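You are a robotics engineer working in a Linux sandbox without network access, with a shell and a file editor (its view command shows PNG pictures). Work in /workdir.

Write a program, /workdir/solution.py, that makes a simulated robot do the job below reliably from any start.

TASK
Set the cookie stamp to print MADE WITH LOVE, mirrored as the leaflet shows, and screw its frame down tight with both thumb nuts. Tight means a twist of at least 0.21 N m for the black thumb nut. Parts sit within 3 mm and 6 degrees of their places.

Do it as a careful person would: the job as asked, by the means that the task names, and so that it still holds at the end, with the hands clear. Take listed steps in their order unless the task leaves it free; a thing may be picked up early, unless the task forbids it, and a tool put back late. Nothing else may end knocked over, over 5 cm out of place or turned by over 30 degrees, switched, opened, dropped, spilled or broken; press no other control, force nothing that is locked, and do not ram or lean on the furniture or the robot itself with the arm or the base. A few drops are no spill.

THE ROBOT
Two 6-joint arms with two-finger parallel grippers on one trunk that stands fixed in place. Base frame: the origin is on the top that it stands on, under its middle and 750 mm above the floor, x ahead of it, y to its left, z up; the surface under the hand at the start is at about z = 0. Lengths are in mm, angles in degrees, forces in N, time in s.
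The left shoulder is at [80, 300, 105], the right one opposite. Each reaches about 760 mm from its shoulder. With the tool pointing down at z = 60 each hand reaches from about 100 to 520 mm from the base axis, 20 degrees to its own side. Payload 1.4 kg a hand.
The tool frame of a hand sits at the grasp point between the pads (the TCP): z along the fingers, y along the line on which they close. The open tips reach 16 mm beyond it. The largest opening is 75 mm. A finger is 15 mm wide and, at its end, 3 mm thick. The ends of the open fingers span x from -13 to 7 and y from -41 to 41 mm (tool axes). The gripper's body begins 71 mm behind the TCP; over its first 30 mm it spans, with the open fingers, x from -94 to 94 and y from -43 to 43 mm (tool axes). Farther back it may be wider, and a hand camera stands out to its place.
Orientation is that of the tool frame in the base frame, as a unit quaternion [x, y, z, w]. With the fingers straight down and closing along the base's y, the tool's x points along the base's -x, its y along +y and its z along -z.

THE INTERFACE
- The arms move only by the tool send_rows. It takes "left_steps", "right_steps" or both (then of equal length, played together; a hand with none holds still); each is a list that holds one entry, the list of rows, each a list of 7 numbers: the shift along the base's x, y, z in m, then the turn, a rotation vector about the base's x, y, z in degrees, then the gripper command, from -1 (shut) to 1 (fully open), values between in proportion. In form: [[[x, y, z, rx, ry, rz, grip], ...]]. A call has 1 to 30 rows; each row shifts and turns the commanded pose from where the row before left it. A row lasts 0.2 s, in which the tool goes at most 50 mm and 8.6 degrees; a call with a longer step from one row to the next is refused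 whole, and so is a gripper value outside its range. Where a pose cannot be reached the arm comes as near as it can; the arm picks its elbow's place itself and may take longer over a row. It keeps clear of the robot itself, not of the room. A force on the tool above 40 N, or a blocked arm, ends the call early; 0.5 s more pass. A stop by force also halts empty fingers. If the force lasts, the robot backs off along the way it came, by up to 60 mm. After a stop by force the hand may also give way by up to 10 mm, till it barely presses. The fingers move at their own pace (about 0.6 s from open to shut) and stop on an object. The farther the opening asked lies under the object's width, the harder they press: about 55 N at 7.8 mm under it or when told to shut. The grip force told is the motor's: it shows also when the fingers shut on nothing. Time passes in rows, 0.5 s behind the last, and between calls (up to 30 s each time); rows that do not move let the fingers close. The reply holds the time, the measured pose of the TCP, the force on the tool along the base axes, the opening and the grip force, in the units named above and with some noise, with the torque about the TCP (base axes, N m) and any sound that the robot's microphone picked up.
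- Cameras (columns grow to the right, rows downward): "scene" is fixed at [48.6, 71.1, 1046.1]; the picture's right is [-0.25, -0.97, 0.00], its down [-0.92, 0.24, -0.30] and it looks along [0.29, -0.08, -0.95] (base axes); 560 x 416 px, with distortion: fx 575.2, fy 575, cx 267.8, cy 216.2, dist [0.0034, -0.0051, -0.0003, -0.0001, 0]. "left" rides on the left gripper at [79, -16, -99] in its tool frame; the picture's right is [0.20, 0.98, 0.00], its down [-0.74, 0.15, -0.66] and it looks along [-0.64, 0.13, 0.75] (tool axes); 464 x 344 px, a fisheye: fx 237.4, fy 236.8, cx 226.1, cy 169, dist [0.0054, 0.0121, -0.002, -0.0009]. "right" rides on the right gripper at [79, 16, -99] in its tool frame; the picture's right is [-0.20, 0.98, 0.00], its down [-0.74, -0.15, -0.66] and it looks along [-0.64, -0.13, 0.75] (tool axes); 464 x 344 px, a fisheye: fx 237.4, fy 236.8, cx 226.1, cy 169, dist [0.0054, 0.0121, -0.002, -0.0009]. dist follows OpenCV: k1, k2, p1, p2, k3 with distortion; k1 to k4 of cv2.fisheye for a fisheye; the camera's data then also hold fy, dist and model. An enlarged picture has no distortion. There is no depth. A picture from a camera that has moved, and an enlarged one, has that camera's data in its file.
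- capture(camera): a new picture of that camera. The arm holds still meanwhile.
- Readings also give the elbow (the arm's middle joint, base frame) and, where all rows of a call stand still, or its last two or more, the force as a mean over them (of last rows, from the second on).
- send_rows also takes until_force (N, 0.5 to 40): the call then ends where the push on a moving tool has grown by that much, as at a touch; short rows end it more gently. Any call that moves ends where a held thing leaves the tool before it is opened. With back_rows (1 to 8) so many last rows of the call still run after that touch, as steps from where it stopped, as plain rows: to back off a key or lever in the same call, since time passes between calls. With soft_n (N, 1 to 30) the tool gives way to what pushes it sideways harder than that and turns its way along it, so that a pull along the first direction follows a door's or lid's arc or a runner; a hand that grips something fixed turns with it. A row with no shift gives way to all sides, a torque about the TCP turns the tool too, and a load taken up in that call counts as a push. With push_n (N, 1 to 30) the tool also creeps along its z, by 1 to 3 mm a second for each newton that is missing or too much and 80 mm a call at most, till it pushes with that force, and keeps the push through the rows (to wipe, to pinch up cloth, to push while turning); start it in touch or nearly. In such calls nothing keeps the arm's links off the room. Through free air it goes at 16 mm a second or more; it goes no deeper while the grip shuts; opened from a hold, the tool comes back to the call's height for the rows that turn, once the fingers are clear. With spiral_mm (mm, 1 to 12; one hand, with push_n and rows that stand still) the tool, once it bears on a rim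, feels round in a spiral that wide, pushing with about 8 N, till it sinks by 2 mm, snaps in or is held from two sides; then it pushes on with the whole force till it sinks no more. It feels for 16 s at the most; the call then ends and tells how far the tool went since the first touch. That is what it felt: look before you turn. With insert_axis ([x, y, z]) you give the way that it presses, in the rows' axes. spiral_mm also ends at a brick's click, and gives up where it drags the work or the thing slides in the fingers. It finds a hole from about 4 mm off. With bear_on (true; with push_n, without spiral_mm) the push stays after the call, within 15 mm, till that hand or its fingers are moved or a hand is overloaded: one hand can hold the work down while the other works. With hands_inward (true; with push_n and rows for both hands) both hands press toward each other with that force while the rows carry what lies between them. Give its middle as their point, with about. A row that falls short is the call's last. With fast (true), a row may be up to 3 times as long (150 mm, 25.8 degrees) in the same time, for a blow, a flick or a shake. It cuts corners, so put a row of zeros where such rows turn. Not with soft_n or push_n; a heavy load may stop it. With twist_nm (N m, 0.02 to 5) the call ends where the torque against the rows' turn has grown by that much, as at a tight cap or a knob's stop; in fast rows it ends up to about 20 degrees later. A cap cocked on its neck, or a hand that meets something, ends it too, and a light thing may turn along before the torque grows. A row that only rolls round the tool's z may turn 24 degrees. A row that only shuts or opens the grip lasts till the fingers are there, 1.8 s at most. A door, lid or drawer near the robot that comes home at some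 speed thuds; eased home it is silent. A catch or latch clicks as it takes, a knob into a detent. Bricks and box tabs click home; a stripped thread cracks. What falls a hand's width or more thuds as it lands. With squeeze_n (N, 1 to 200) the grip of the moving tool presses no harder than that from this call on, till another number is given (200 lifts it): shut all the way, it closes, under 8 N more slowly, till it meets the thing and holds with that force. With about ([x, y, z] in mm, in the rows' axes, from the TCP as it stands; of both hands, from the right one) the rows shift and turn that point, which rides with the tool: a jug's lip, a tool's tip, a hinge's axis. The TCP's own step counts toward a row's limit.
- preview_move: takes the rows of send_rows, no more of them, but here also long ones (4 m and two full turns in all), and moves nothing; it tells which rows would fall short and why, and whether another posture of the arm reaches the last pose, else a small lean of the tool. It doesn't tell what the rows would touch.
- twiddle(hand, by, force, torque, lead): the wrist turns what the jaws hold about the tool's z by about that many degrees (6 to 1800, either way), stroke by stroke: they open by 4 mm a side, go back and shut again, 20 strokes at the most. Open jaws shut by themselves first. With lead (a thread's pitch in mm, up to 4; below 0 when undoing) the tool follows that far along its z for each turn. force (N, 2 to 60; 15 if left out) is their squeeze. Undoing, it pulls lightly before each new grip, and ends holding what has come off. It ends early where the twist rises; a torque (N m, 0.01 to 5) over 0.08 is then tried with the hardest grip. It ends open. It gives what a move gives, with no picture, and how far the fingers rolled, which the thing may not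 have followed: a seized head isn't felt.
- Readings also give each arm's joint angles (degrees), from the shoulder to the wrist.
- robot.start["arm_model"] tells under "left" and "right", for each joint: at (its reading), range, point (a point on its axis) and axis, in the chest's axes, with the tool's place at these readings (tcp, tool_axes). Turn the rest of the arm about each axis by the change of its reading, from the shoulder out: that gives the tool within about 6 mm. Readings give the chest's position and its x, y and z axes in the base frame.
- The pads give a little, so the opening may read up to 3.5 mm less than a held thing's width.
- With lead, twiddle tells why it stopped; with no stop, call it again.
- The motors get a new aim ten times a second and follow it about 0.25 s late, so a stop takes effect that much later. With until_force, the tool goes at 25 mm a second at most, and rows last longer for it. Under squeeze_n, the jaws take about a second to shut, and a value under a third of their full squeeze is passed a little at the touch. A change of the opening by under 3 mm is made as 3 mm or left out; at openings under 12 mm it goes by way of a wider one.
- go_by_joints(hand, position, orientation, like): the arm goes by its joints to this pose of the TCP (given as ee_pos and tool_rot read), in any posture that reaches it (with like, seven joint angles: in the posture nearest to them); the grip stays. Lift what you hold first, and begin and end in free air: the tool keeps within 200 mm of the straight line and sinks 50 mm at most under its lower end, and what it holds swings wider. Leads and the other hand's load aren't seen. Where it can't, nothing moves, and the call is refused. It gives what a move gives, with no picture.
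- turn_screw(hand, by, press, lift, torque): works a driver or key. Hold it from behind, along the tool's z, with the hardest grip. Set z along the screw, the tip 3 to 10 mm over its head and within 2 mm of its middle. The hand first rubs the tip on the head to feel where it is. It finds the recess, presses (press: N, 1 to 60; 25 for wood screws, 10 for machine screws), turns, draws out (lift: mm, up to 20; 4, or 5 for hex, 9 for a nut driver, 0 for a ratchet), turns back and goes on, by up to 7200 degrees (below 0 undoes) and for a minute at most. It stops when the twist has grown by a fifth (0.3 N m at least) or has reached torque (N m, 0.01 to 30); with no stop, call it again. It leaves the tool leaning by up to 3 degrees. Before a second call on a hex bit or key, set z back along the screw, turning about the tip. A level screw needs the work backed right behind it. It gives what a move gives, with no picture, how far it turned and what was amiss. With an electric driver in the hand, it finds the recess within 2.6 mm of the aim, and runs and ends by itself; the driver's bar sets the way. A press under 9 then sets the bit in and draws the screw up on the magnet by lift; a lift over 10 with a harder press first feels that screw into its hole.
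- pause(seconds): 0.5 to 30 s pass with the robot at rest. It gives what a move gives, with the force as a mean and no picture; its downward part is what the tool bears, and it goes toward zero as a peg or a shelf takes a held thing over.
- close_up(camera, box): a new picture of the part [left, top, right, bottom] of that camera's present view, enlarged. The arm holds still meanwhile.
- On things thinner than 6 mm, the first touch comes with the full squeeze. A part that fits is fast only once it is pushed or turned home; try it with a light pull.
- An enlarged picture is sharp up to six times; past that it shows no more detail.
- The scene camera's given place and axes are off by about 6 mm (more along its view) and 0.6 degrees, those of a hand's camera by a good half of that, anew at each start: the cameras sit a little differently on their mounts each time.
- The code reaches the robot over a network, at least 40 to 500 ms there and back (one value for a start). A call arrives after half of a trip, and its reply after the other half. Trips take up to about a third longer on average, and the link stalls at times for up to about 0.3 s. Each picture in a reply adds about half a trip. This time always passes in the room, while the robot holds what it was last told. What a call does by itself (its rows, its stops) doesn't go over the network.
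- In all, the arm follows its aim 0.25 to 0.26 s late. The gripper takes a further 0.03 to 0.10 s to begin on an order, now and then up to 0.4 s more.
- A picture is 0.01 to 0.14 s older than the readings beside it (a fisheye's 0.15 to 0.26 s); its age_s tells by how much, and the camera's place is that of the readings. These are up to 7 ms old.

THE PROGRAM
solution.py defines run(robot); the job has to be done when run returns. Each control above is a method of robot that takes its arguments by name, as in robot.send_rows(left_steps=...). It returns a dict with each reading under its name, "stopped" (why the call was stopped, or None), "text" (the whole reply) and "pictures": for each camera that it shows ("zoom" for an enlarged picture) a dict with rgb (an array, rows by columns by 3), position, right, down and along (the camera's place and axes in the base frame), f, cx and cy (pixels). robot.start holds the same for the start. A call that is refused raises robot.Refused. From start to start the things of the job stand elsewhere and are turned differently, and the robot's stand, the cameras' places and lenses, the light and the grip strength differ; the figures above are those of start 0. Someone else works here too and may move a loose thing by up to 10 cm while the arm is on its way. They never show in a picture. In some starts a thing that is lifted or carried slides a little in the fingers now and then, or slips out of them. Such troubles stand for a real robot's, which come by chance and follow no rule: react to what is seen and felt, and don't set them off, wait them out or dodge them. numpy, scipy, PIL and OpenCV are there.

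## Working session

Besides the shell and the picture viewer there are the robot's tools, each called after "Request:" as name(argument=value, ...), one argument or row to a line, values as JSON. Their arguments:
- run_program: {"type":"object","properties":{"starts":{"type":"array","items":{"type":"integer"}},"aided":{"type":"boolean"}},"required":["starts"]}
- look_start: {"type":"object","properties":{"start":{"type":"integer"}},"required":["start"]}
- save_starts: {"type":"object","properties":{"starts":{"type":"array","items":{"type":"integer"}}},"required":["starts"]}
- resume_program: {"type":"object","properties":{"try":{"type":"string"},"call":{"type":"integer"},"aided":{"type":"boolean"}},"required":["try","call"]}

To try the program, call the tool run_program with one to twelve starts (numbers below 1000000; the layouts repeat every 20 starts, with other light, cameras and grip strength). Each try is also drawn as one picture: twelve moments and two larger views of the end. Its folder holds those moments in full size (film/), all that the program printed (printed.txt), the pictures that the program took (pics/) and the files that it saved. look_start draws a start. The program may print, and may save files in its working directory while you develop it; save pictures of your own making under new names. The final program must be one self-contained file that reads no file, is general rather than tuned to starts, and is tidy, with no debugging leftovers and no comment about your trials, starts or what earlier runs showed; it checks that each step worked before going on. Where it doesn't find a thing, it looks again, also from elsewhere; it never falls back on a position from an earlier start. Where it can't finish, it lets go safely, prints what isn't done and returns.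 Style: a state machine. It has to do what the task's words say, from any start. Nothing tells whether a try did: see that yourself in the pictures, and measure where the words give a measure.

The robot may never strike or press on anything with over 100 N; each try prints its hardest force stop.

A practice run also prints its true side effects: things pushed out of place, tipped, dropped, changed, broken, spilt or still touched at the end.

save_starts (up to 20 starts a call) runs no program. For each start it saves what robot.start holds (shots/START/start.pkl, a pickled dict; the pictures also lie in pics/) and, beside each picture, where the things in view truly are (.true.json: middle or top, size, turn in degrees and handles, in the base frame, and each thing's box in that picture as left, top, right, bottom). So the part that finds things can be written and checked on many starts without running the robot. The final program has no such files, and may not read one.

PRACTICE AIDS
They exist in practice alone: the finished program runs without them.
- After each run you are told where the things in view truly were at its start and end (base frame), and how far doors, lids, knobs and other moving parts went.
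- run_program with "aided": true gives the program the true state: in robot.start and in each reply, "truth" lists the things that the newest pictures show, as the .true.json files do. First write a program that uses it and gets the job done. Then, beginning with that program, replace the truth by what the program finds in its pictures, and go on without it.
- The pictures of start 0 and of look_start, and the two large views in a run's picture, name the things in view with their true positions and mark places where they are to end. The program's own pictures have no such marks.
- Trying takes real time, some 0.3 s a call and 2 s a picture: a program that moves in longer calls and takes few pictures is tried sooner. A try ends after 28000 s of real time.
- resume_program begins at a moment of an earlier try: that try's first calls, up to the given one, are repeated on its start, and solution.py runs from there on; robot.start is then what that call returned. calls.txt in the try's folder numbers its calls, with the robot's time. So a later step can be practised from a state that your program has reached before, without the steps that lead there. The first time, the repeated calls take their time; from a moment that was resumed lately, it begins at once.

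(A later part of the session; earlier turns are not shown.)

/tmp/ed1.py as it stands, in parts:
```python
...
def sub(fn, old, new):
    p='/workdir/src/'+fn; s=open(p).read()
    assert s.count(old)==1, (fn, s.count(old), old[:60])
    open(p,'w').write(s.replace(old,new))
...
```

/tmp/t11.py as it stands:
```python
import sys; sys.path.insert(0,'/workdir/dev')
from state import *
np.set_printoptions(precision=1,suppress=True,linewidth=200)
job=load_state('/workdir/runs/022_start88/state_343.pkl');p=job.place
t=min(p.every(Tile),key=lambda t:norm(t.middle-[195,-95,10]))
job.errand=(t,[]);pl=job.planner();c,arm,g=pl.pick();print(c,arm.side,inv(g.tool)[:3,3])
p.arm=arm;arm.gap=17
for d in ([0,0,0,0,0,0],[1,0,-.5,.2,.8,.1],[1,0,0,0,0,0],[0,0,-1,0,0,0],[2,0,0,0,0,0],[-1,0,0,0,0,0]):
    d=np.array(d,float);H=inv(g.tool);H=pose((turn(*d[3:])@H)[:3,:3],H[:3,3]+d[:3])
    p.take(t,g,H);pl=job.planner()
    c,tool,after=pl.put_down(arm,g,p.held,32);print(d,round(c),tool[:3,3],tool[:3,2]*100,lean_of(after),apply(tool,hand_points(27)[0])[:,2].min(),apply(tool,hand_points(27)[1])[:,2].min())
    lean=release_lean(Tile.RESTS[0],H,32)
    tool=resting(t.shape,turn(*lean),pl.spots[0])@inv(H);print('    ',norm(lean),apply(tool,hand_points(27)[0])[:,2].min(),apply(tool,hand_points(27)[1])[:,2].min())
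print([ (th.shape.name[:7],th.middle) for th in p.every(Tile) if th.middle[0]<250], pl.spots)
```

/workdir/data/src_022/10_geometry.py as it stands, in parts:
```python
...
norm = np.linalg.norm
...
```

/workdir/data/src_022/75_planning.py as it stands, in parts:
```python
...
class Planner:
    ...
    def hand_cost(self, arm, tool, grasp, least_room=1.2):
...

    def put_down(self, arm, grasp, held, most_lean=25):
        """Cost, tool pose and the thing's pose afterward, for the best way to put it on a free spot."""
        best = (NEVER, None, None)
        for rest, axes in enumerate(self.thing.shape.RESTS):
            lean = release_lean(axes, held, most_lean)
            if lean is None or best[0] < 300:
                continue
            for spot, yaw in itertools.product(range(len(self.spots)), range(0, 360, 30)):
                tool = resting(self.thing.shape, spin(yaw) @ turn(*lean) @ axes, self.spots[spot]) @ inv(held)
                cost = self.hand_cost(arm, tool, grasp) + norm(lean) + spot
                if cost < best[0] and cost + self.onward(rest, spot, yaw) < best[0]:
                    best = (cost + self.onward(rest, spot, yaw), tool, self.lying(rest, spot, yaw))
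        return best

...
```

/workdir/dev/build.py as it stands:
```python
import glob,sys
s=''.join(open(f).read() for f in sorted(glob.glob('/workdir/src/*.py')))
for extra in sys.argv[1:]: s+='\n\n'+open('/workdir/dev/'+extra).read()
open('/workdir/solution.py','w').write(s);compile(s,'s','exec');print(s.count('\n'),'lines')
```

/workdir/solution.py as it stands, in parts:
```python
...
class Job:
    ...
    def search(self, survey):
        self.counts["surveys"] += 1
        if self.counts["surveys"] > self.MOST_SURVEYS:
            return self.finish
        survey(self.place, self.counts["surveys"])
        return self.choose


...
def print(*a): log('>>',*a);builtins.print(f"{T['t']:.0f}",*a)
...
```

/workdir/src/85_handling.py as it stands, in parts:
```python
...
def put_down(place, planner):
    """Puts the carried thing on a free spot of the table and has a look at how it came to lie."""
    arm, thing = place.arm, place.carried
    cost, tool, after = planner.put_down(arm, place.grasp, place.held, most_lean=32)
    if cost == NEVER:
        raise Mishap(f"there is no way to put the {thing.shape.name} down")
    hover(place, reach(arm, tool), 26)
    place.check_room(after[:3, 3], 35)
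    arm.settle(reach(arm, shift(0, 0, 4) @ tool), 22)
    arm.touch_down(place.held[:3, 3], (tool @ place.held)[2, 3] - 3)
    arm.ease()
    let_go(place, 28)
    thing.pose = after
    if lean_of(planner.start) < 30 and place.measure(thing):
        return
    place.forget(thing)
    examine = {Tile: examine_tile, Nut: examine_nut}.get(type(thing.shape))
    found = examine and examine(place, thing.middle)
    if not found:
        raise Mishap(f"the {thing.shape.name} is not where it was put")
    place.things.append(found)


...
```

```bash
cd /workdir && python - <<'EOF'
exec(open('/tmp/ed1.py').read())
sub('75_planning.py','def put_down(self, arm, grasp, held, most_lean=25):','def put_down(self, arm, grasp, held, most_lean=25, least_room=1.2):')
sub('75_planning.py','cost = self.hand_cost(arm, tool, grasp) + norm(lean) + spot','cost = self.hand_cost(arm, tool, grasp, least_room) + norm(lean) + spot')
sub('85_handling.py','place.held, most_lean=32)','place.held, most_lean=32, least_room=0.2)')
EOF
sed -i 's/pl.put_down(arm,g,p.held,32)/pl.put_down(arm,g,p.held,32,.2)/' /tmp/t11.py; python /tmp/t11.py | grep -v "^    " | cut -c1-120 | head -7
cat src/00_head.py src/10_geometry.py src/60_calibration.py src/80_survey.py
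```

```text
72.16185908918712 right [-3.  -0.  17.7]
[0. 0. 0. 0. 0. 0.] 36 [ 179.3 -100.    17.9] [ 58.8  -0.  -80.9] 0.0 2.2902859067330255 11.168797399052664
[ 1.   0.  -0.5  0.2  0.8  0.1] 47 [178.9 -99.9  16.8] [ 58.8  -0.4 -80.9] 0.0 1.1388100820730997 9.930458676240178
[1. 0. 0. 0. 0. 0.] 39 [ 178.5 -100.    17.3] [ 58.8  -0.  -80.9] 0.0 1.7025006544405485 10.581012146760187
[ 0.  0. -1.  0.  0.  0.] 41 [ 179.9 -100.    17.1] [ 58.8  -0.  -80.9] 0.0 1.4812689123580753 10.359780404677714
[2. 0. 0. 0. 0. 0.] 48 [ 177.7 -100.    16.7] [ 58.8  -0.  -80.9] 0.0 1.1147154021480787 9.993226894467718
[-1.  0.  0.  0.  0.  0.] 34 [205.1 100.   18.5] [ 58.8  -0.  -80.9] 0.0 2.8780711590254953 11.756582651345134
"""Sets the cookie stamp to print MADE WITH LOVE and screws its frame down."""

import contextlib
import copy
import itertools
import math
from collections import Counter
from dataclasses import dataclass
from functools import cache, cached_property, partial

import cv2
import numpy as np
from scipy.optimize import least_squares
from scipy.spatial import ConvexHull
from scipy.spatial.transform import Rotation

# ----------------------------------------------------------------------------------------------
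# Poses: 4 x 4 matrices, lengths in mm, angles in degrees
# ----------------------------------------------------------------------------------------------

inv = np.linalg.inv
norm = np.linalg.norm


def pose(rotation, position=(0, 0, 0)):
    out = np.eye(4)
    out[:3, :3] = rotation
    out[:3, 3] = position
    return out


def shift(x, y, z):
    return pose(np.eye(3), (x, y, z))


def turn(rx, ry, rz):
    """The pose that turns by a rotation vector."""
    return pose(cv2.Rodrigues(np.radians(np.array([rx, ry, rz], float)))[0])


def spin(angle):
    return turn(0, 0, angle)


def displacement(six):
    return shift(*six[:3]) @ turn(*six[3:])


def rotation_vector(matrix):
    return Rotation.from_matrix(matrix[:3, :3]).as_rotvec(degrees=True)


def difference(a, b):
    """Shift and turn that lead from pose a to pose b, in the axes of a."""
    relative = inv(a) @ b
    return np.r_[relative[:3, 3], rotation_vector(relative)]


def apply(matrix, points):
    return np.asarray(points, float) @ matrix[:3, :3].T + matrix[:3, 3]


def wrap(angle, period=360.0):
    return (angle + period / 2) % period - period / 2


def bearing(vector):
    return math.degrees(math.atan2(vector[1], vector[0]))


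def heading(angle):
    return np.array([math.cos(math.radians(angle)), math.sin(math.radians(angle)), 0.0])


def yaw_of(matrix):
    return bearing(matrix[:3, 0])


def lean_of(matrix):
    """Angle between the pose's z and the vertical."""
    return math.degrees(math.acos(np.clip(matrix[2, 2], -1, 1)))


def apart(a, b):
    """Level distance between two poses."""
    return norm(a[:2, 3] - b[:2, 3])


def nearest_turn(place, like, symmetry):
    """The same place of a symmetric thing, turned about its z to lie nearest to another pose."""
    return min((place @ spin(angle) for angle in range(0, 360, symmetry)), key=lambda other: -other[:3, 0] @ like[:3, 0])


def raised(tool, rise):
    """The tool pose moved up, though never along the line on which the fingers close."""
    up = np.array([0, 0, 1]) - tool[2, 1] * tool[:3, 1]
    return shift(*up * rise / up[2]) @ tool


DOWN = turn(0, 180, 0)  # the tool pointing down, its camera toward -x


# ----------------------------------------------------------------------------------------------
# Calibration: the fingertips tell where the camera sits, the block what the joints are off by
# ----------------------------------------------------------------------------------------------

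FINGERTIPS = np.array([[7, y, z] for y in (-48, 48) for z in (-8, 26)])


def find_mount(arm, views):
    """Fits the fingers to pictures whose cameras are given in the tool's axes."""
    guesses = [shift(0, y, z) for y in (0, -5, 5) for z in (-3, -10, 4)]
    best = best_fit(views, Fingers(arm.gap), guesses, [10] * 3 + [0.01] * 3, (6, 4, 2, 1, 0.5, 0.5), prior=np.eye(4))
    if best.support > 0.7:
        arm.mount = inv(best.pose) @ arm.read_mount
    return best.support > 0.7


def solve_offsets(sightings, mounts, block):
    """Corrects the arms so that all their sightings agree on one level block, and returns its pose.

    A sighting is an arm, its angles and the block's pose in the axes of its camera.
    """
    spread = np.r_[[2.5] * 6, [0.35] * 3, [1.5] * 3]
    tip = shift(7, 0, Fingers.TIP)

    def adopt(values):
        for (arm, mount), own in zip(mounts.items(), values[3:].reshape(-1, 12)):
            arm.offsets, arm.tool_offset = own[:6], shift(*own[9:])
            arm.mount = tip @ turn(*own[6:9]) @ inv(tip) @ mount
        return shift(*values[:2], Block.HEIGHT) @ spin(values[2])

    def misfit(values):
        place = adopt(values)
        errors = [difference(place, arm.tool_at(angles) @ arm.mount @ seen) / [0.5, 0.5, 0.5, 0.15, 0.15, 0.15]
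                  for arm, angles, seen in sightings]
        return np.r_[np.ravel(errors), (values[3:].reshape(-1, 12) / spread).ravel()]

    start = np.r_[block[:2, 3], yaw_of(block), np.zeros(12 * len(mounts))]
    rough = least_squares(misfit, start, max_nfev=6).x
    return adopt(least_squares(misfit, rough, loss="soft_l1", f_scale=2.0, max_nfev=8).x)


def spread_out(choices, count):
    """So many of these angles, as unlike each other as can be, in the order of their roll."""
    weighted = np.array(choices) * [2, 1, 1, 1, 1.5, 0.6]
    chosen = [int(np.argmin([abs(sum(angles[1:4]) - 90) + 0.1 * abs(angles[5]) for angles in choices]))]
    while len(chosen) < min(count, len(choices)):
        chosen.append(int(norm(weighted[:, None] - weighted[chosen], axis=2).min(axis=1).argmax()))
    return sorted((choices[i] for i in chosen), key=lambda angles: angles[5])


# ----------------------------------------------------------------------------------------------
# Surveying the table
# ----------------------------------------------------------------------------------------------

TILE_SIDE = [(300, 110), (430, 60), (480, 200), (430, 330), (370, 440), (290, 310)]
FRAME_SIDE = [(290, -110), (430, -150), (430, -380), (300, -480), (280, -330)]
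MIDDLE = (200, 0)  # both arms reach the table around here


def overviews(place, spots, round_number=0):
    """Wide pictures of these spots; each round looks from somewhat else."""
    views = []
    for x, y in spots:
        point = np.array([x, y, 0.0]) + heading(110 * round_number) * 45 * (round_number > 0)
        place.visit(point, (270, 310), slants=(24,))
        views.append(place.look())
    return views


def block_guesses(view, like):
    yield like
    for height in (0, 20, -20):
        for guess in search_flat([view], Block.FIGURE, like[:3, 3] + [0, 0, height], 260):
            yield nearest_turn(guess, like, 180)


def sight_block(view, like, shape=BLOCK):
    """The block's pose in one picture, turned nearest to the given one; None unless it is clear."""
    guesses = (guess @ shift(x, 0, 0) for guess in block_guesses(view, like) for x in (0, -21.5, 21.5))
    fit = best_fit([view], shape, guesses, [20, 20, 20, 5, 5, 5], (8, 5, 3, 1.5, 0.8, 0.5), 0.88)
    return nearest_turn(fit.pose, like, 180) if fit.support > 0.8 and fit.count > 120 else None


def find_block(place, like):
    load = [apply(inv(like), hull) for thing in place.things if place.on_block(thing) for hull in thing.hulls]
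    for round_number, spot in itertools.product(range(3), [like[:2, 3], (330, 60), (330, -180)]):
        view, = overviews(place, [spot], round_number)
        found = sight_block(view.masked(place.carried.hulls if place.carried else []), like, Block(load))
        if found is not None:
            return shift(*found[:2, 3], Block.HEIGHT) @ spin(yaw_of(found))
    raise Mishap("the block is not found")


def calibrate(place):
    """Looks at the block from many postures of each arm, and at the fingertips on the way."""
    block = find_block(place, shift(330, -60, Block.HEIGHT) @ spin(-90))
    sightings, mounts = [], {}
    for arm in sorted(place.arms, key=lambda arm: arm is not place.arm):
        place.use(arm)
        tips, own = [], []
        for angles in spread_out(list(arm.viewpoints(block[:3, 3], (170, 210, 260), place.tall)), 9):
            arm.travel(angles, place.tall)
            if arm not in mounts:
                tips.append(arm.look(apply(arm.tool, FINGERTIPS)))
                tips[-1].camera, tips[-1].blockers = arm.read_mount, []
                if len(tips) > 1 and find_mount(arm, tips):
                    mounts[arm] = arm.mount.copy()
            view = arm.look(apply(block, prism(rectangle(130, 85), 0)))
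            seen = sight_block(view, block)
            if seen is not None:
                own.append((arm, arm.angles + arm.play, inv(view.camera) @ seen))
                block = seen
        if arm not in mounts or len(own) < 5:
            raise Mishap(f"the {arm.side} arm could not be calibrated")
        sightings += own
        block = solve_offsets(sightings, mounts, block)
    place.things = [Thing(BLOCK, nearest_turn(block, spin(-90), 180))]


def note_flat(place, fit, shape):
    """Takes a found tray, board, leaflet or frame into what is known."""
    if fit.support > 0.3 and not place.one(shape):
        place.things.append(Thing(shape, fit.pose))


def off_leaflet(place, point):
    """Whether a patch is a thing on the table rather than print on the leaflet."""
    leaflet = place.one(LEAFLET)
    through, across, _ = apply(inv(leaflet.pose), point) if leaflet else (-1, 0, 0)
    return through < 0 or abs(across) > Leaflet.HALF_WIDTH + 5


def close_view(place, point, unlike, half=26):
    place.visit(point, (170, 200, 240), slants=(15, 30) if unlike else (15,), unlike=unlike)
    return place.look(point + prism(rectangle(half, half), -14, 14))


def examine_tile(place, point):
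    views = []
    for _ in range(3):
        views.append(place.unexplained(close_view(place, point, views)))
        tile = find_upright_tile(views[-1], point)
        if tile:
            return tile
    fit = find_toppled_tile(views, point)
    if fit.support < 0.55:
        return None
    readings = [read_letter(view, fit.pose) for view in views if lean_of(fit.pose) < 45]
    return next(filter(None, readings), Thing(TILES[None], fit.pose))


def examine_nut(place, point):
    views, known, middle = [], [hull for nut in place.every(NUT) for hull in nut.hulls], point
    for half in (36, 26):
        view = close_view(place, middle, views, half).masked(known)
        views.append(place.screened(view, middle + prism(rectangle(12, 12), -6, 6), place.block))
        middle = views[0].on_level(dark_middle(views[0], point), point[2])
    fit = find_nut(views, point)
    return Thing(NUT, fit.pose) if fit.support > 0.65 else None


def note_small(place, thing):
    """Takes a found tile or nut into what is known, unless it is there already."""
    if thing and all(norm(thing.middle - other.middle) > 12 for other in place.every(type(thing.shape))):
        place.things.append(thing)


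def find_tiles(place, views):
    """Has a close look at each pink patch in turn, the nearest first, till all are explained."""
    tried, known = [], place.every(Tile)
    while len(tried) < 40:
        points = [point for view in views for point in pink_patches(place.unexplained(view), place.block.pose)
                  if off_leaflet(place, point) and all(norm(point - other) > 9 for other in tried)]
        if not points:
            break
        tried.append(min(points, key=lambda point: norm(point - place.arm.tool[:3, 3])))
        note_small(place, examine_tile(place, tried[-1]))
    inspect_block(place, [tile for tile in place.every(Tile) if tile not in known and place.on_block(tile)])


def find_nuts(place, views):
    """Has a close look at the black patches, the clearest first, till both nuts are known."""
    patches = [patch for view in views for patch in black_patches(place.unexplained(view), place.block.pose)]
    points = [point for _, point in sorted(patches, key=lambda patch: -patch[0]) if off_leaflet(place, point)]
    if any(map(place.on_block, place.every(FRAME))):
        points[:0] = apply(place.block.pose, [(x, 0, 12) for x in (-Block.STUD_X, Block.STUD_X)])
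    tried = []
    for point in points:
        nuts = [nut.middle for nut in place.every(NUT)]
        if len(nuts) < 2 and len(tried) < 8 and all(norm(point - other) > 25 for other in tried + nuts):
            tried.append(point)
            note_small(place, examine_nut(place, point))


def find_frame(place, views, centre):
    for guess in search_flat([place.unexplained(view) for view in views], Frame.FIGURE, np.r_[centre, 12.0], 330):
        if place.one(FRAME) or guess[0, 3] > 560:
            continue
        place.visit(guess[:3, 3], (200, 240, 280))
        view = place.unexplained(place.look(Thing(FRAME, guess).surroundings(20)))
        guesses = [guess] + [other for height in (12, 38)
                             for other in search_flat([view], Frame.FIGURE, np.r_[guess[:2, 3], height], 110, 2)]
        fit = best_fit([view], FRAME, guesses, [15, 15, 10, 5, 5, 5], (6, 4, 2, 1, 0.6), 0.85)
        if fit.support > 0.72:
            note_flat(place, fit, FRAME)


def survey_tiles(place, round_number):
    """Looks for the tray, the leaflet and the tiles."""
    views = overviews(place, TILE_SIDE + [MIDDLE, *FRAME_SIDE[:2]] * (round_number > 0), round_number)
    masked = [place.unexplained(view).masked(place.block.hulls) for view in views]
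    note_flat(place, find_flat(masked, TRAY, [TRAY.outline], (360, 240, TRAY.height), 330, TRAY.height), TRAY)
    tray = [hull for thing in place.every(TRAY) for hull in thing.hulls]
    note_flat(place, find_leaflet([view.masked(tray) for view in masked]), LEAFLET)
    find_tiles(place, views)


def survey_fittings(place, round_number):
    """Looks for the board, the frame and the thumb nuts."""
    views = overviews(place, FRAME_SIDE + [MIDDLE, *TILE_SIDE[:2]] * (round_number > 0), round_number)
    masked = [place.unexplained(view).masked(place.block.hulls) for view in views]
    note_flat(place, find_flat(masked, BOARD, [BOARD.outline], (370, -330, BOARD.height), 300, BOARD.height), BOARD)
    find_frame(place, views if round_number else masked, (370, -260))
    find_nuts(place, views)


def inspect_block(place, things):
    """Measures things on the block from above, and forgets those that aren't seen from any side."""
    views = []
    while things and len(views) < 3:
        place.visit(np.mean([thing.middle for thing in things], axis=0), (190, 230), slants=(15, 30), unlike=views)
        place.measure_block()
        views.append(place.look())
        things = [thing for thing in things if not place.measure(thing, 1.5)]
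    for thing in things:
        place.forget(thing)
```

```bash
cd /workdir && python dev/build.py && awk 'length>120{print FILENAME": "FNR": "length}' src/*.py; (python -m pyflakes solution.py 2>&1 || true) | head; python - <<'EOF'
import ast,re,collections
s=open('/workdir/solution.py').read();t=ast.parse(s)
names=set()
for n in ast.walk(t):
    if isinstance(n,(ast.FunctionDef,ast.ClassDef)): names.add(n.name)
    if isinstance(n,ast.Name) and isinstance(n.ctx,ast.Store): names.add(n.id)
    if isinstance(n,ast.Attribute) and isinstance(n.ctx,ast.Store): names.add(n.attr)
    if isinstance(n,ast.alias): names.add(n.asname or n.name)
    if isinstance(n,ast.arg): names.add(n.arg)
print([n for n in sorted(names) if len(re.findall(r'\b'+re.escape(n)+r'\b',s))<2])
print([l for l in s.split('\n') if re.search(r'\b(trial|run \d|start \d|debug|TODO|practice|truth|open\()',l)])
print(re.findall(r'\n\n\n\n+',s).__len__())
EOF
```

```text
2275 lines
src/10_geometry.py: 75: 121
src/20_shapes.py: 131: 123
src/20_shapes.py: 153: 128
src/20_shapes.py: 168: 125
src/20_shapes.py: 208: 123
src/30_vision.py: 189: 121
src/50_arm.py: 187: 121
src/50_arm.py: 211: 123
src/50_arm.py: 266: 124
src/65_finding.py: 96: 126
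src/65_finding.py: 132: 133
src/65_finding.py: 155: 131
src/65_finding.py: 164: 126
src/65_finding.py: 188: 122
src/65_finding.py: 190: 122
src/75_planning.py: 90: 124
src/85_handling.py: 190: 124
src/90_job.py: 203: 138
python3.13: No module named pyflakes
[]
[]
0
```

```bash
cd /workdir && cat src/30_vision.py
```

```text
# ----------------------------------------------------------------------------------------------
# Pictures, and fitting shapes to their edges
# ----------------------------------------------------------------------------------------------

COARSE, FINE = (5, 3.5, 2, 1.2, 0.7, 0.5), (2, 1.2, 0.7, 0.5)  # mm to search for edges, round by round


class View:
    """A picture with the pose of its camera and the things known to stand in the way."""

    def __init__(self, picture, camera, blockers=()):
        self.rgb = cv2.GaussianBlur(picture["rgb"].astype(np.float32), (0, 0), 0.7)
        self.camera = camera
        self.focal = np.array([picture["f"], picture.get("fy", picture["f"])], float)
        self.middle = np.array([picture["cx"], picture["cy"]], float)
        self.fisheye = np.array(picture["dist"][:4], float) if picture.get("model") == "fisheye" else None
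        self.size = np.array(self.rgb.shape[1::-1])
        self.blockers = list(blockers)

    @property
    def eye(self):
        return self.camera[:3, 3]

    def project(self, points):
        local = (np.asarray(points, float) - self.eye) @ self.camera[:3, :3]
        if self.fisheye is None:
            return local[..., :2] / np.maximum(local[..., 2:], 5.0) * self.focal + self.middle
        off_axis = norm(local[..., :2], axis=-1, keepdims=True) + 1e-9
        angle = np.minimum(np.arctan2(off_axis, local[..., 2:]), 1.5)
        angle = angle * np.polyval(np.r_[self.fisheye[::-1], 1], angle ** 2)
        return local[..., :2] / off_axis * angle * self.focal + self.middle

    def ray(self, pixel):
        flat = (np.asarray(pixel, float) - self.middle) / self.focal
        if self.fisheye is not None:
            flat = cv2.fisheye.undistortPoints(flat.reshape(1, 1, 2), np.eye(3), self.fisheye).ravel()
        return self.camera[:3, :3] @ np.r_[flat, 1] / norm(np.r_[flat, 1])

    def on_level(self, pixel, height):
        """Where the ray through a pixel meets the level plane at that height."""
        ray = self.ray(pixel)
        return self.eye + ray * (height - self.eye[2]) / min(ray[2], -1e-3)

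    def scale(self, point):
        """Pixels for each mm at that point."""
        steps = self.project(point + np.vstack([np.zeros(3), self.camera[:3, :2].T]))
        return norm(steps[1:] - steps[0], axis=1).mean()

    def contains(self, pixels, border=0):
        return np.all((pixels >= border) & (pixels <= self.size - 1 - border), axis=-1)

    def sample(self, image, pixels):
        pixels = pixels.astype(np.float32)
        return cv2.remap(image, pixels[..., 0], pixels[..., 1], cv2.INTER_LINEAR, borderMode=cv2.BORDER_REPLICATE)

    def masked(self, hulls):
        other = copy.copy(self)
        other.blockers = self.blockers + hulls
        return other

    def blocked(self, grow=1.0):
        """Mask of the pixels that the blockers hide, widened by so many mm."""
        mask = np.zeros(self.rgb.shape[:2], np.uint8)
        for points in self.blockers:
            hull = cv2.convexHull(np.round(self.project(points)).astype(np.int32))
            cv2.fillConvexPoly(mask, hull, 1)
            width = 2 * grow * self.focal[0] / norm(points.mean(axis=0) - self.eye)
            cv2.polylines(mask, [hull], True, 1, int(max(1, round(width))))
        return mask > 0

    def from_above(self, image, centre, half, step):
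        """The image laid onto the level plane through centre, and where it is known."""
        ticks = np.arange(-half, half + step / 2, step)
        x, y = np.meshgrid(ticks, ticks)
        pixels = self.project(centre + np.stack([x, y, 0 * x], axis=-1))
        clear = self.sample((~self.blocked(3.0) & (self.rgb.sum(axis=2) > 6)).astype(np.float32), pixels)
        return self.sample(image, pixels), self.contains(pixels, 2) & (clear > 0.99)

    def tint(self, weights):
        return self.rgb @ np.array(weights, np.float32)

    def share(self, weights):
        """A tint as a share of the brightness."""
        return self.tint(weights) / (self.rgb.sum(axis=2) + 20)


@dataclass
class Fit:
    pose: np.ndarray
    support: float  # share of the visible outline that lies on edges of the picture
    count: int  # points of the outline that were visible


def disc(radius):
    return cv2.getStructuringElement(cv2.MORPH_ELLIPSE, (2 * radius + 1, 2 * radius + 1))


def paint(view, parts, place):
    """Label picture of convex parts, later ones over earlier ones, and each part's outline."""
    labels = np.zeros(view.rgb.shape[:2], np.uint8)
    outlines = []
    for points, label in parts:
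        pixels = np.clip(view.project(apply(place, points)), -5000, 5000)
        order = cv2.convexHull(pixels.astype(np.float32), returnPoints=False).ravel()
        cv2.fillConvexPoly(labels, np.round(pixels[order] * 16).astype(np.int32), label, shift=4)
        outlines.append((points[order], label))
    return labels, outlines


def outline_points(view, parts, place, edges, hidden, spacing):
    """Points on the visible borders between labels, their outward normals and their kind."""
    labels, outlines = paint(view, parts, place)
    labels[hidden] = BLOCKED
    first = np.vstack([corners for corners, _ in outlines])
    second = np.vstack([np.roll(corners, -1, axis=0) for corners, _ in outlines])
    owner = np.concatenate([[label] * len(corners) for corners, label in outlines])
    ends = np.r_[0, np.cumsum(norm(second - first, axis=1))]
    marks = np.arange(spacing / 2, ends[-1], spacing)
    side = np.searchsorted(ends, marks) - 1
    along = (second - first)[side] / np.diff(ends)[side, None]
    points = first[side] + along * (marks - ends[side])[:, None]
    pixels = view.project(apply(place, points))
    tangents = view.project(apply(place, points + 0.1 * along)) - pixels
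    normals = tangents[:, ::-1] * [1, -1] / (norm(tangents, axis=1, keepdims=True) + 1e-9)

    def label_at(offset):
        u, v = np.clip(np.round(pixels + offset * normals), 0, view.size - 1).astype(int).T
        return labels[v, u].astype(int)

    inner, outer, beyond = label_at(-1.5), label_at(1.8), label_at(3.0)
    kind = np.full(len(points), -1)
    for index, (inside, outside) in enumerate(edges):
        kind[(owner[side] == inside) & (inner == inside) & (outer == outside) & (beyond == outside)] = index
    keep = (kind >= 0) & view.contains(pixels, 4)
    return points[keep], normals[keep], kind[keep]


def find_edges(view, pixels, normals, kind, edges, reach):
    """Offset in pixels of the best edge along each normal, and how clear that edge is."""
    step = max(0.5, reach / 16)
    offsets = np.arange(-math.ceil(reach / step) - 3, math.ceil(reach / step) + 4) * step
    across = pixels[:, None] + offsets[None, :, None] * normals[:, None]
    sideways = (normals[:, ::-1] * [1, -1])[:, None]
    colours = sum(view.sample(view.rgb, across + k * sideways) for k in (-1.5, 0, 1.5)) / 3
    fall = (colours[:, :-2] - colours[:, 2:]) / (2 * step)
    slope = norm(fall, axis=2) / 1.5
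    for index, tint in enumerate(edges.values()):
        if tint is not None:
            slope[kind == index] = np.maximum(fall[kind == index] @ np.array(tint, np.float32), 0)
    offsets = offsets[1:-1]
    peaks = (slope[:, 1:-1] >= slope[:, :-2]) & (slope[:, 1:-1] >= slope[:, 2:])
    merit = np.sqrt(slope[:, 1:-1]) * peaks * np.exp(-0.5 * (offsets[1:-1] / reach) ** 2)
    best = merit.argmax(axis=1) + 1
    rows = np.arange(len(best))
    near = np.abs(offsets - offsets[best, None]) <= max(2.0, 2 * step)
    mass = np.maximum(slope - 0.6 * slope[rows, best, None], 0) * near + 1e-9
    clarity = np.clip((slope[rows, best] - 1.2) / 3.0, 0, 1) * (merit[rows, best - 1] > 0)
    return (mass @ offsets) / mass.sum(axis=1), clarity


def fit_shape(views, shape, guess, sigma, reaches, prior=None, pivot=None):
    """Moves a shape till its outline lies on the edges of the pictures.

    sigma tells how freely it may stray from the prior pose: three shifts and three turns, in the
    base's axes or those of a pivot. reaches tells how many mm to search for edges in each round.
    """
    prior = guess if prior is None else prior
    place = guess.copy()
    hidden = [view.blocked() for view in views]
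    local = pose(prior[:3, :3]) if pivot is None else inv(pivot) @ prior
    straying = np.kron(np.eye(2), local[:3, :3])
    straying[:3, 3:] = np.radians(np.cross(local[:3, 3], local[:3, :3].T).T)
    stiffness = straying.T @ np.diag(np.asarray(sigma, float) ** -2) @ straying
    support, count = 0.0, 0
    for reach in reaches:
        seen = []
        for view, mask in zip(views, hidden):
            parts = shape.parts(apply(inv(place), view.eye))
            points, normals, kind = outline_points(view, parts, place, shape.edges, mask, shape.spacing)
            if len(points) < 6:
                continue
            world = apply(place, points)
            pixels = view.project(world)
            pixel_reach = max(2.0, reach * view.scale(np.median(world, axis=0)))
            offsets, clarity = find_edges(view, pixels, normals, kind, shape.edges, pixel_reach)
            jacobian = np.stack([np.sum((view.project(apply(place @ displacement(nudge), points)) - pixels)
                                        * normals, axis=1) / 0.05 for nudge in np.eye(6) * 0.05], axis=1)
            tolerance = max(0.9, 0.13 * view.scale(np.median(world, axis=0)))
            seen.append((jacobian, offsets, clarity, np.full(len(points), pixel_reach), np.full(len(points), tolerance)))
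        if not seen:
            return Fit(place, 0.0, 0)
        jacobian, offsets, clarity, pixel_reach, tolerance = (np.concatenate(x) for x in zip(*seen))
        strayed = difference(prior, place)
        change = np.zeros(6)
        for narrow in (1.0, 0.6, 0.4, 0.25, 0.2):
            width = np.maximum(pixel_reach * narrow, tolerance)
            weight = clarity / (1 + ((offsets - jacobian @ change) / width) ** 2) ** 2
            weight *= min(1.0, 60 / len(offsets)) / (0.5 * width) ** 2
            change = np.linalg.solve(jacobian.T @ (jacobian * weight[:, None]) + stiffness,
                                     jacobian.T @ (offsets * weight) - stiffness @ strayed)
        place = place @ displacement(change)
        on_edge = (np.abs(offsets - jacobian @ change) < 1.5 * tolerance) & (clarity > 0.3)
        support, count = float(on_edge.mean()), len(offsets)
    return Fit(place, support, count)


def best_fit(views, shape, guesses, sigma, reaches, good_enough=1.0, **options):
    """The best supported of the fits from several guesses."""
    best = Fit(np.eye(4), -1.0, 0)
    for guess in guesses:
        fit = fit_shape(views, shape, guess, sigma, reaches, **options)
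        best = max(best, fit, key=lambda each: each.support * min(1.0, each.count / 30))
        if best.support >= good_enough:
            break
    return best


def refit(view, shape, place, play, guesses, freedom, pivot=None):
    """The fit that keeps close to a pose, unless a free one from the guesses is clearly better."""
    steady = fit_shape([view], shape, place, play, FINE, pivot=pivot)
    if steady.support > 0.68 and steady.count > 30:
        return steady
    free = best_fit([view], shape, guesses, freedom, COARSE, 0.75, pivot=pivot)
    if free.support > steady.support + 0.22 or steady.count < 25:
        return free
    if norm((free.pose - steady.pose)[:3, 3]) < 5:
        steady.support = max(steady.support, free.support)
    return steady


def search_flat(views, polygons, centre, half, count=3):
    """Likely level poses of a flat figure that looks the same when turned half round.

    The pictures are laid onto the level plane through centre, and the figure's sides are matched
    with the edges of the same direction there.
    """
    step = 2.0
    strength, known = 0, 0
    for view in views:
        plan, valid = view.from_above(np.log(view.rgb + 25), centre, half, step / 2)
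        gx, gy = (cv2.Sobel(plan, cv2.CV_32F, *order, scale=1 / 8) for order in ((1, 0), (0, 1)))
        doubled = ((gx + 1j * gy) ** 2).sum(axis=2)
        doubled = doubled / (np.abs(doubled) + 0.04 ** 2)
        valid = cv2.erode(valid.astype(np.uint8), np.ones((5, 5), np.uint8))
        strength, known = strength + doubled * valid, known + valid
    strength = strength / np.maximum(known, 1)
    channels = [cv2.GaussianBlur(part.astype(np.float32), (0, 0), 1.2)[::2, ::2].copy()
                for part in (strength.real, strength.imag)]
    sides = [(a, b) for polygon in polygons for a, b in zip(polygon, np.roll(polygon, -1, axis=0))]
    points = np.vstack([np.linspace(a, b, int(norm(b - a)) + 1) for a, b in sides])
    angles = np.concatenate([[bearing(b - a) + 90] * (int(norm(b - a)) + 1) for a, b in sides])
    radius = int(norm(points, axis=1).max() / step) + 1
    found = []
    for yaw in range(-180, 0, 2):
        u, v = np.round(points @ spin(yaw)[:2, :2].T / step).astype(int).T + radius
        score = 0
        for channel, wave in zip(channels, (np.cos, np.sin)):
            kernel = np.zeros((2 * radius + 1, 2 * radius + 1), np.float32)
            np.add.at(kernel, (v, u), wave(np.radians(2 * (angles + yaw))) / len(points))
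            score = score + cv2.filter2D(channel, -1, kernel, borderType=cv2.BORDER_CONSTANT)
        _, best, _, (u, v) = cv2.minMaxLoc(score)
        found.append((best, shift(*(centre + [u * step - half, v * step - half, 0])) @ spin(yaw)))
    chosen = []
    for _, place in sorted(found, key=lambda item: -item[0]):
        if all(apart(place, other) > 8 or abs(wrap(yaw_of(place) - yaw_of(other), 180)) > 8 for other in chosen):
            chosen.append(place)
    return chosen[:count]
```

```bash
cd /workdir && awk 'length>120{print FILENAME":"FNR": "$0}' src/*.py | grep -v "50_arm\|90_job\|85_hand\|75_plan\|65_find\|30_vis\|10_geo"; sed -n 126,170p src/20_shapes.py
```

```text
src/20_shapes.py:131:         self.grasps = [Grasp(pinch((x * side, y * side, self.WALL_HEIGHT), yaw + flip, tilt, 12 - abs(tilt) / 10), 3, True)
src/20_shapes.py:153:     edges = {(1, 0): DARK, (2, 0): DARK, (2, 1): None, (3, 2): DARK, (3, 4): DARK, (4, 2): WOOD, (1, 4): NOT_WOOD, (4, 0): None}
src/20_shapes.py:168:             return knob + [(prism(lobe, -self.KNOB), 2) for lobe in self.LOBES] + hub + [(prism(self.BORE, -self.HEIGHT), 3)]
src/20_shapes.py:208:         strokes = [np.vstack([circle(1.03, *a, 8), circle(1.03, *b, 8)]) for line in lines for a, b in zip(line, line[1:])]

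    def __init__(self):
        self.walls = rims(self.WALL_X, self.WALL_Y, 2, -self.THICKNESS, self.WALL_HEIGHT)
        self.solids = self.walls + [prism(plate, -self.THICKNESS, 0)
                                    for plate in (rectangle(self.WALL_X, self.WALL_Y), *self.EARS)]
        self.grasps = [Grasp(pinch((x * side, y * side, self.WALL_HEIGHT), yaw + flip, tilt, 12 - abs(tilt) / 10), 3, True)
                       for x, y, yaw in ((0, self.WALL_Y, 0), (self.WALL_X, 0, 90))
                       for side in (-1, 1) for flip in (0, 180) for tilt in (0, -10, -20, 10)]

    def parts(self, eye):
        return ([(prism(ear, 0), 2) for ear in self.EARS] + [(prism(rectangle(self.WALL_X, self.WALL_Y), 0), 1)]
                + [(prism(slot, 0), 3) for slot in self.FIGURE]
                + [(prism(circle(3.4, x), 0), 4) for x in (-Block.STUD_X, Block.STUD_X)]
                + [(wall, BLOCKED) for wall in self.walls])


class Nut:
    """Origin in the middle of its top, x toward a lobe."""

    name = "thumb nut"
    HEIGHT, KNOB, WIDTH, BORE = 14.8, 11.8, 24.4, circle(3.56)
    SQUEEZE, PUSH, SYMMETRY = 30, 4, 60
    WAY_IN, PLAY = (13.5, 18, 10, 6), (0.03, 0.03, 2, 0.1, 0.1, 15)
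    RESTS = [np.eye(4), *(turn(0, 90, 0) @ spin(lobe) for lobe in range(0, 360, 30)), turn(180, 0, 0)]
    LOBES = [np.array([[0, 0]] + [heading(lobe + angle)[:2] * radius for angle, radius in
                                  ((-30, 12.04), (-10, 13.52), (-4, 13.9), (4, 13.9), (10, 13.52), (30, 12.04))])
             for lobe in range(0, 360, 60)]
    edges = {(1, 0): DARK, (2, 0): DARK, (2, 1): None, (3, 2): DARK, (3, 4): DARK, (4, 2): WOOD, (1, 4): NOT_WOOD, (4, 0): None}
    spacing = 0.8

    def __init__(self):
        self.solids = [prism(circle(14), -self.KNOB, 0), prism(circle(9), -self.HEIGHT, -self.KNOB)]
        self.grasps = [Grasp(pinch((0, 0, -4 - 2 * (abs(tilt) > 60)), yaw, tilt, 4.5), 28 if yaw % 60 else self.WIDTH,
                             yaw % 60 == 0 and abs(tilt) <= 10)
                       for yaw in range(0, 360, 30) for tilt in range(-180, 180, 10) if yaw % 60 == 0 or abs(tilt) > 40]

    def parts(self, eye):
        hub = [(self.solids[1], 4)]
        knob = [(prism(lobe, -self.KNOB, 0), 1) for lobe in self.LOBES]
        if eye[2] > 0:
            return hub + knob + [(prism(lobe, 0), 2) for lobe in self.LOBES] + [(prism(self.BORE, 0), 3)]
        if eye[2] < -self.HEIGHT:
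            return knob + [(prism(lobe, -self.KNOB), 2) for lobe in self.LOBES] + hub + [(prism(self.BORE, -self.HEIGHT), 3)]
        return hub + knob
```

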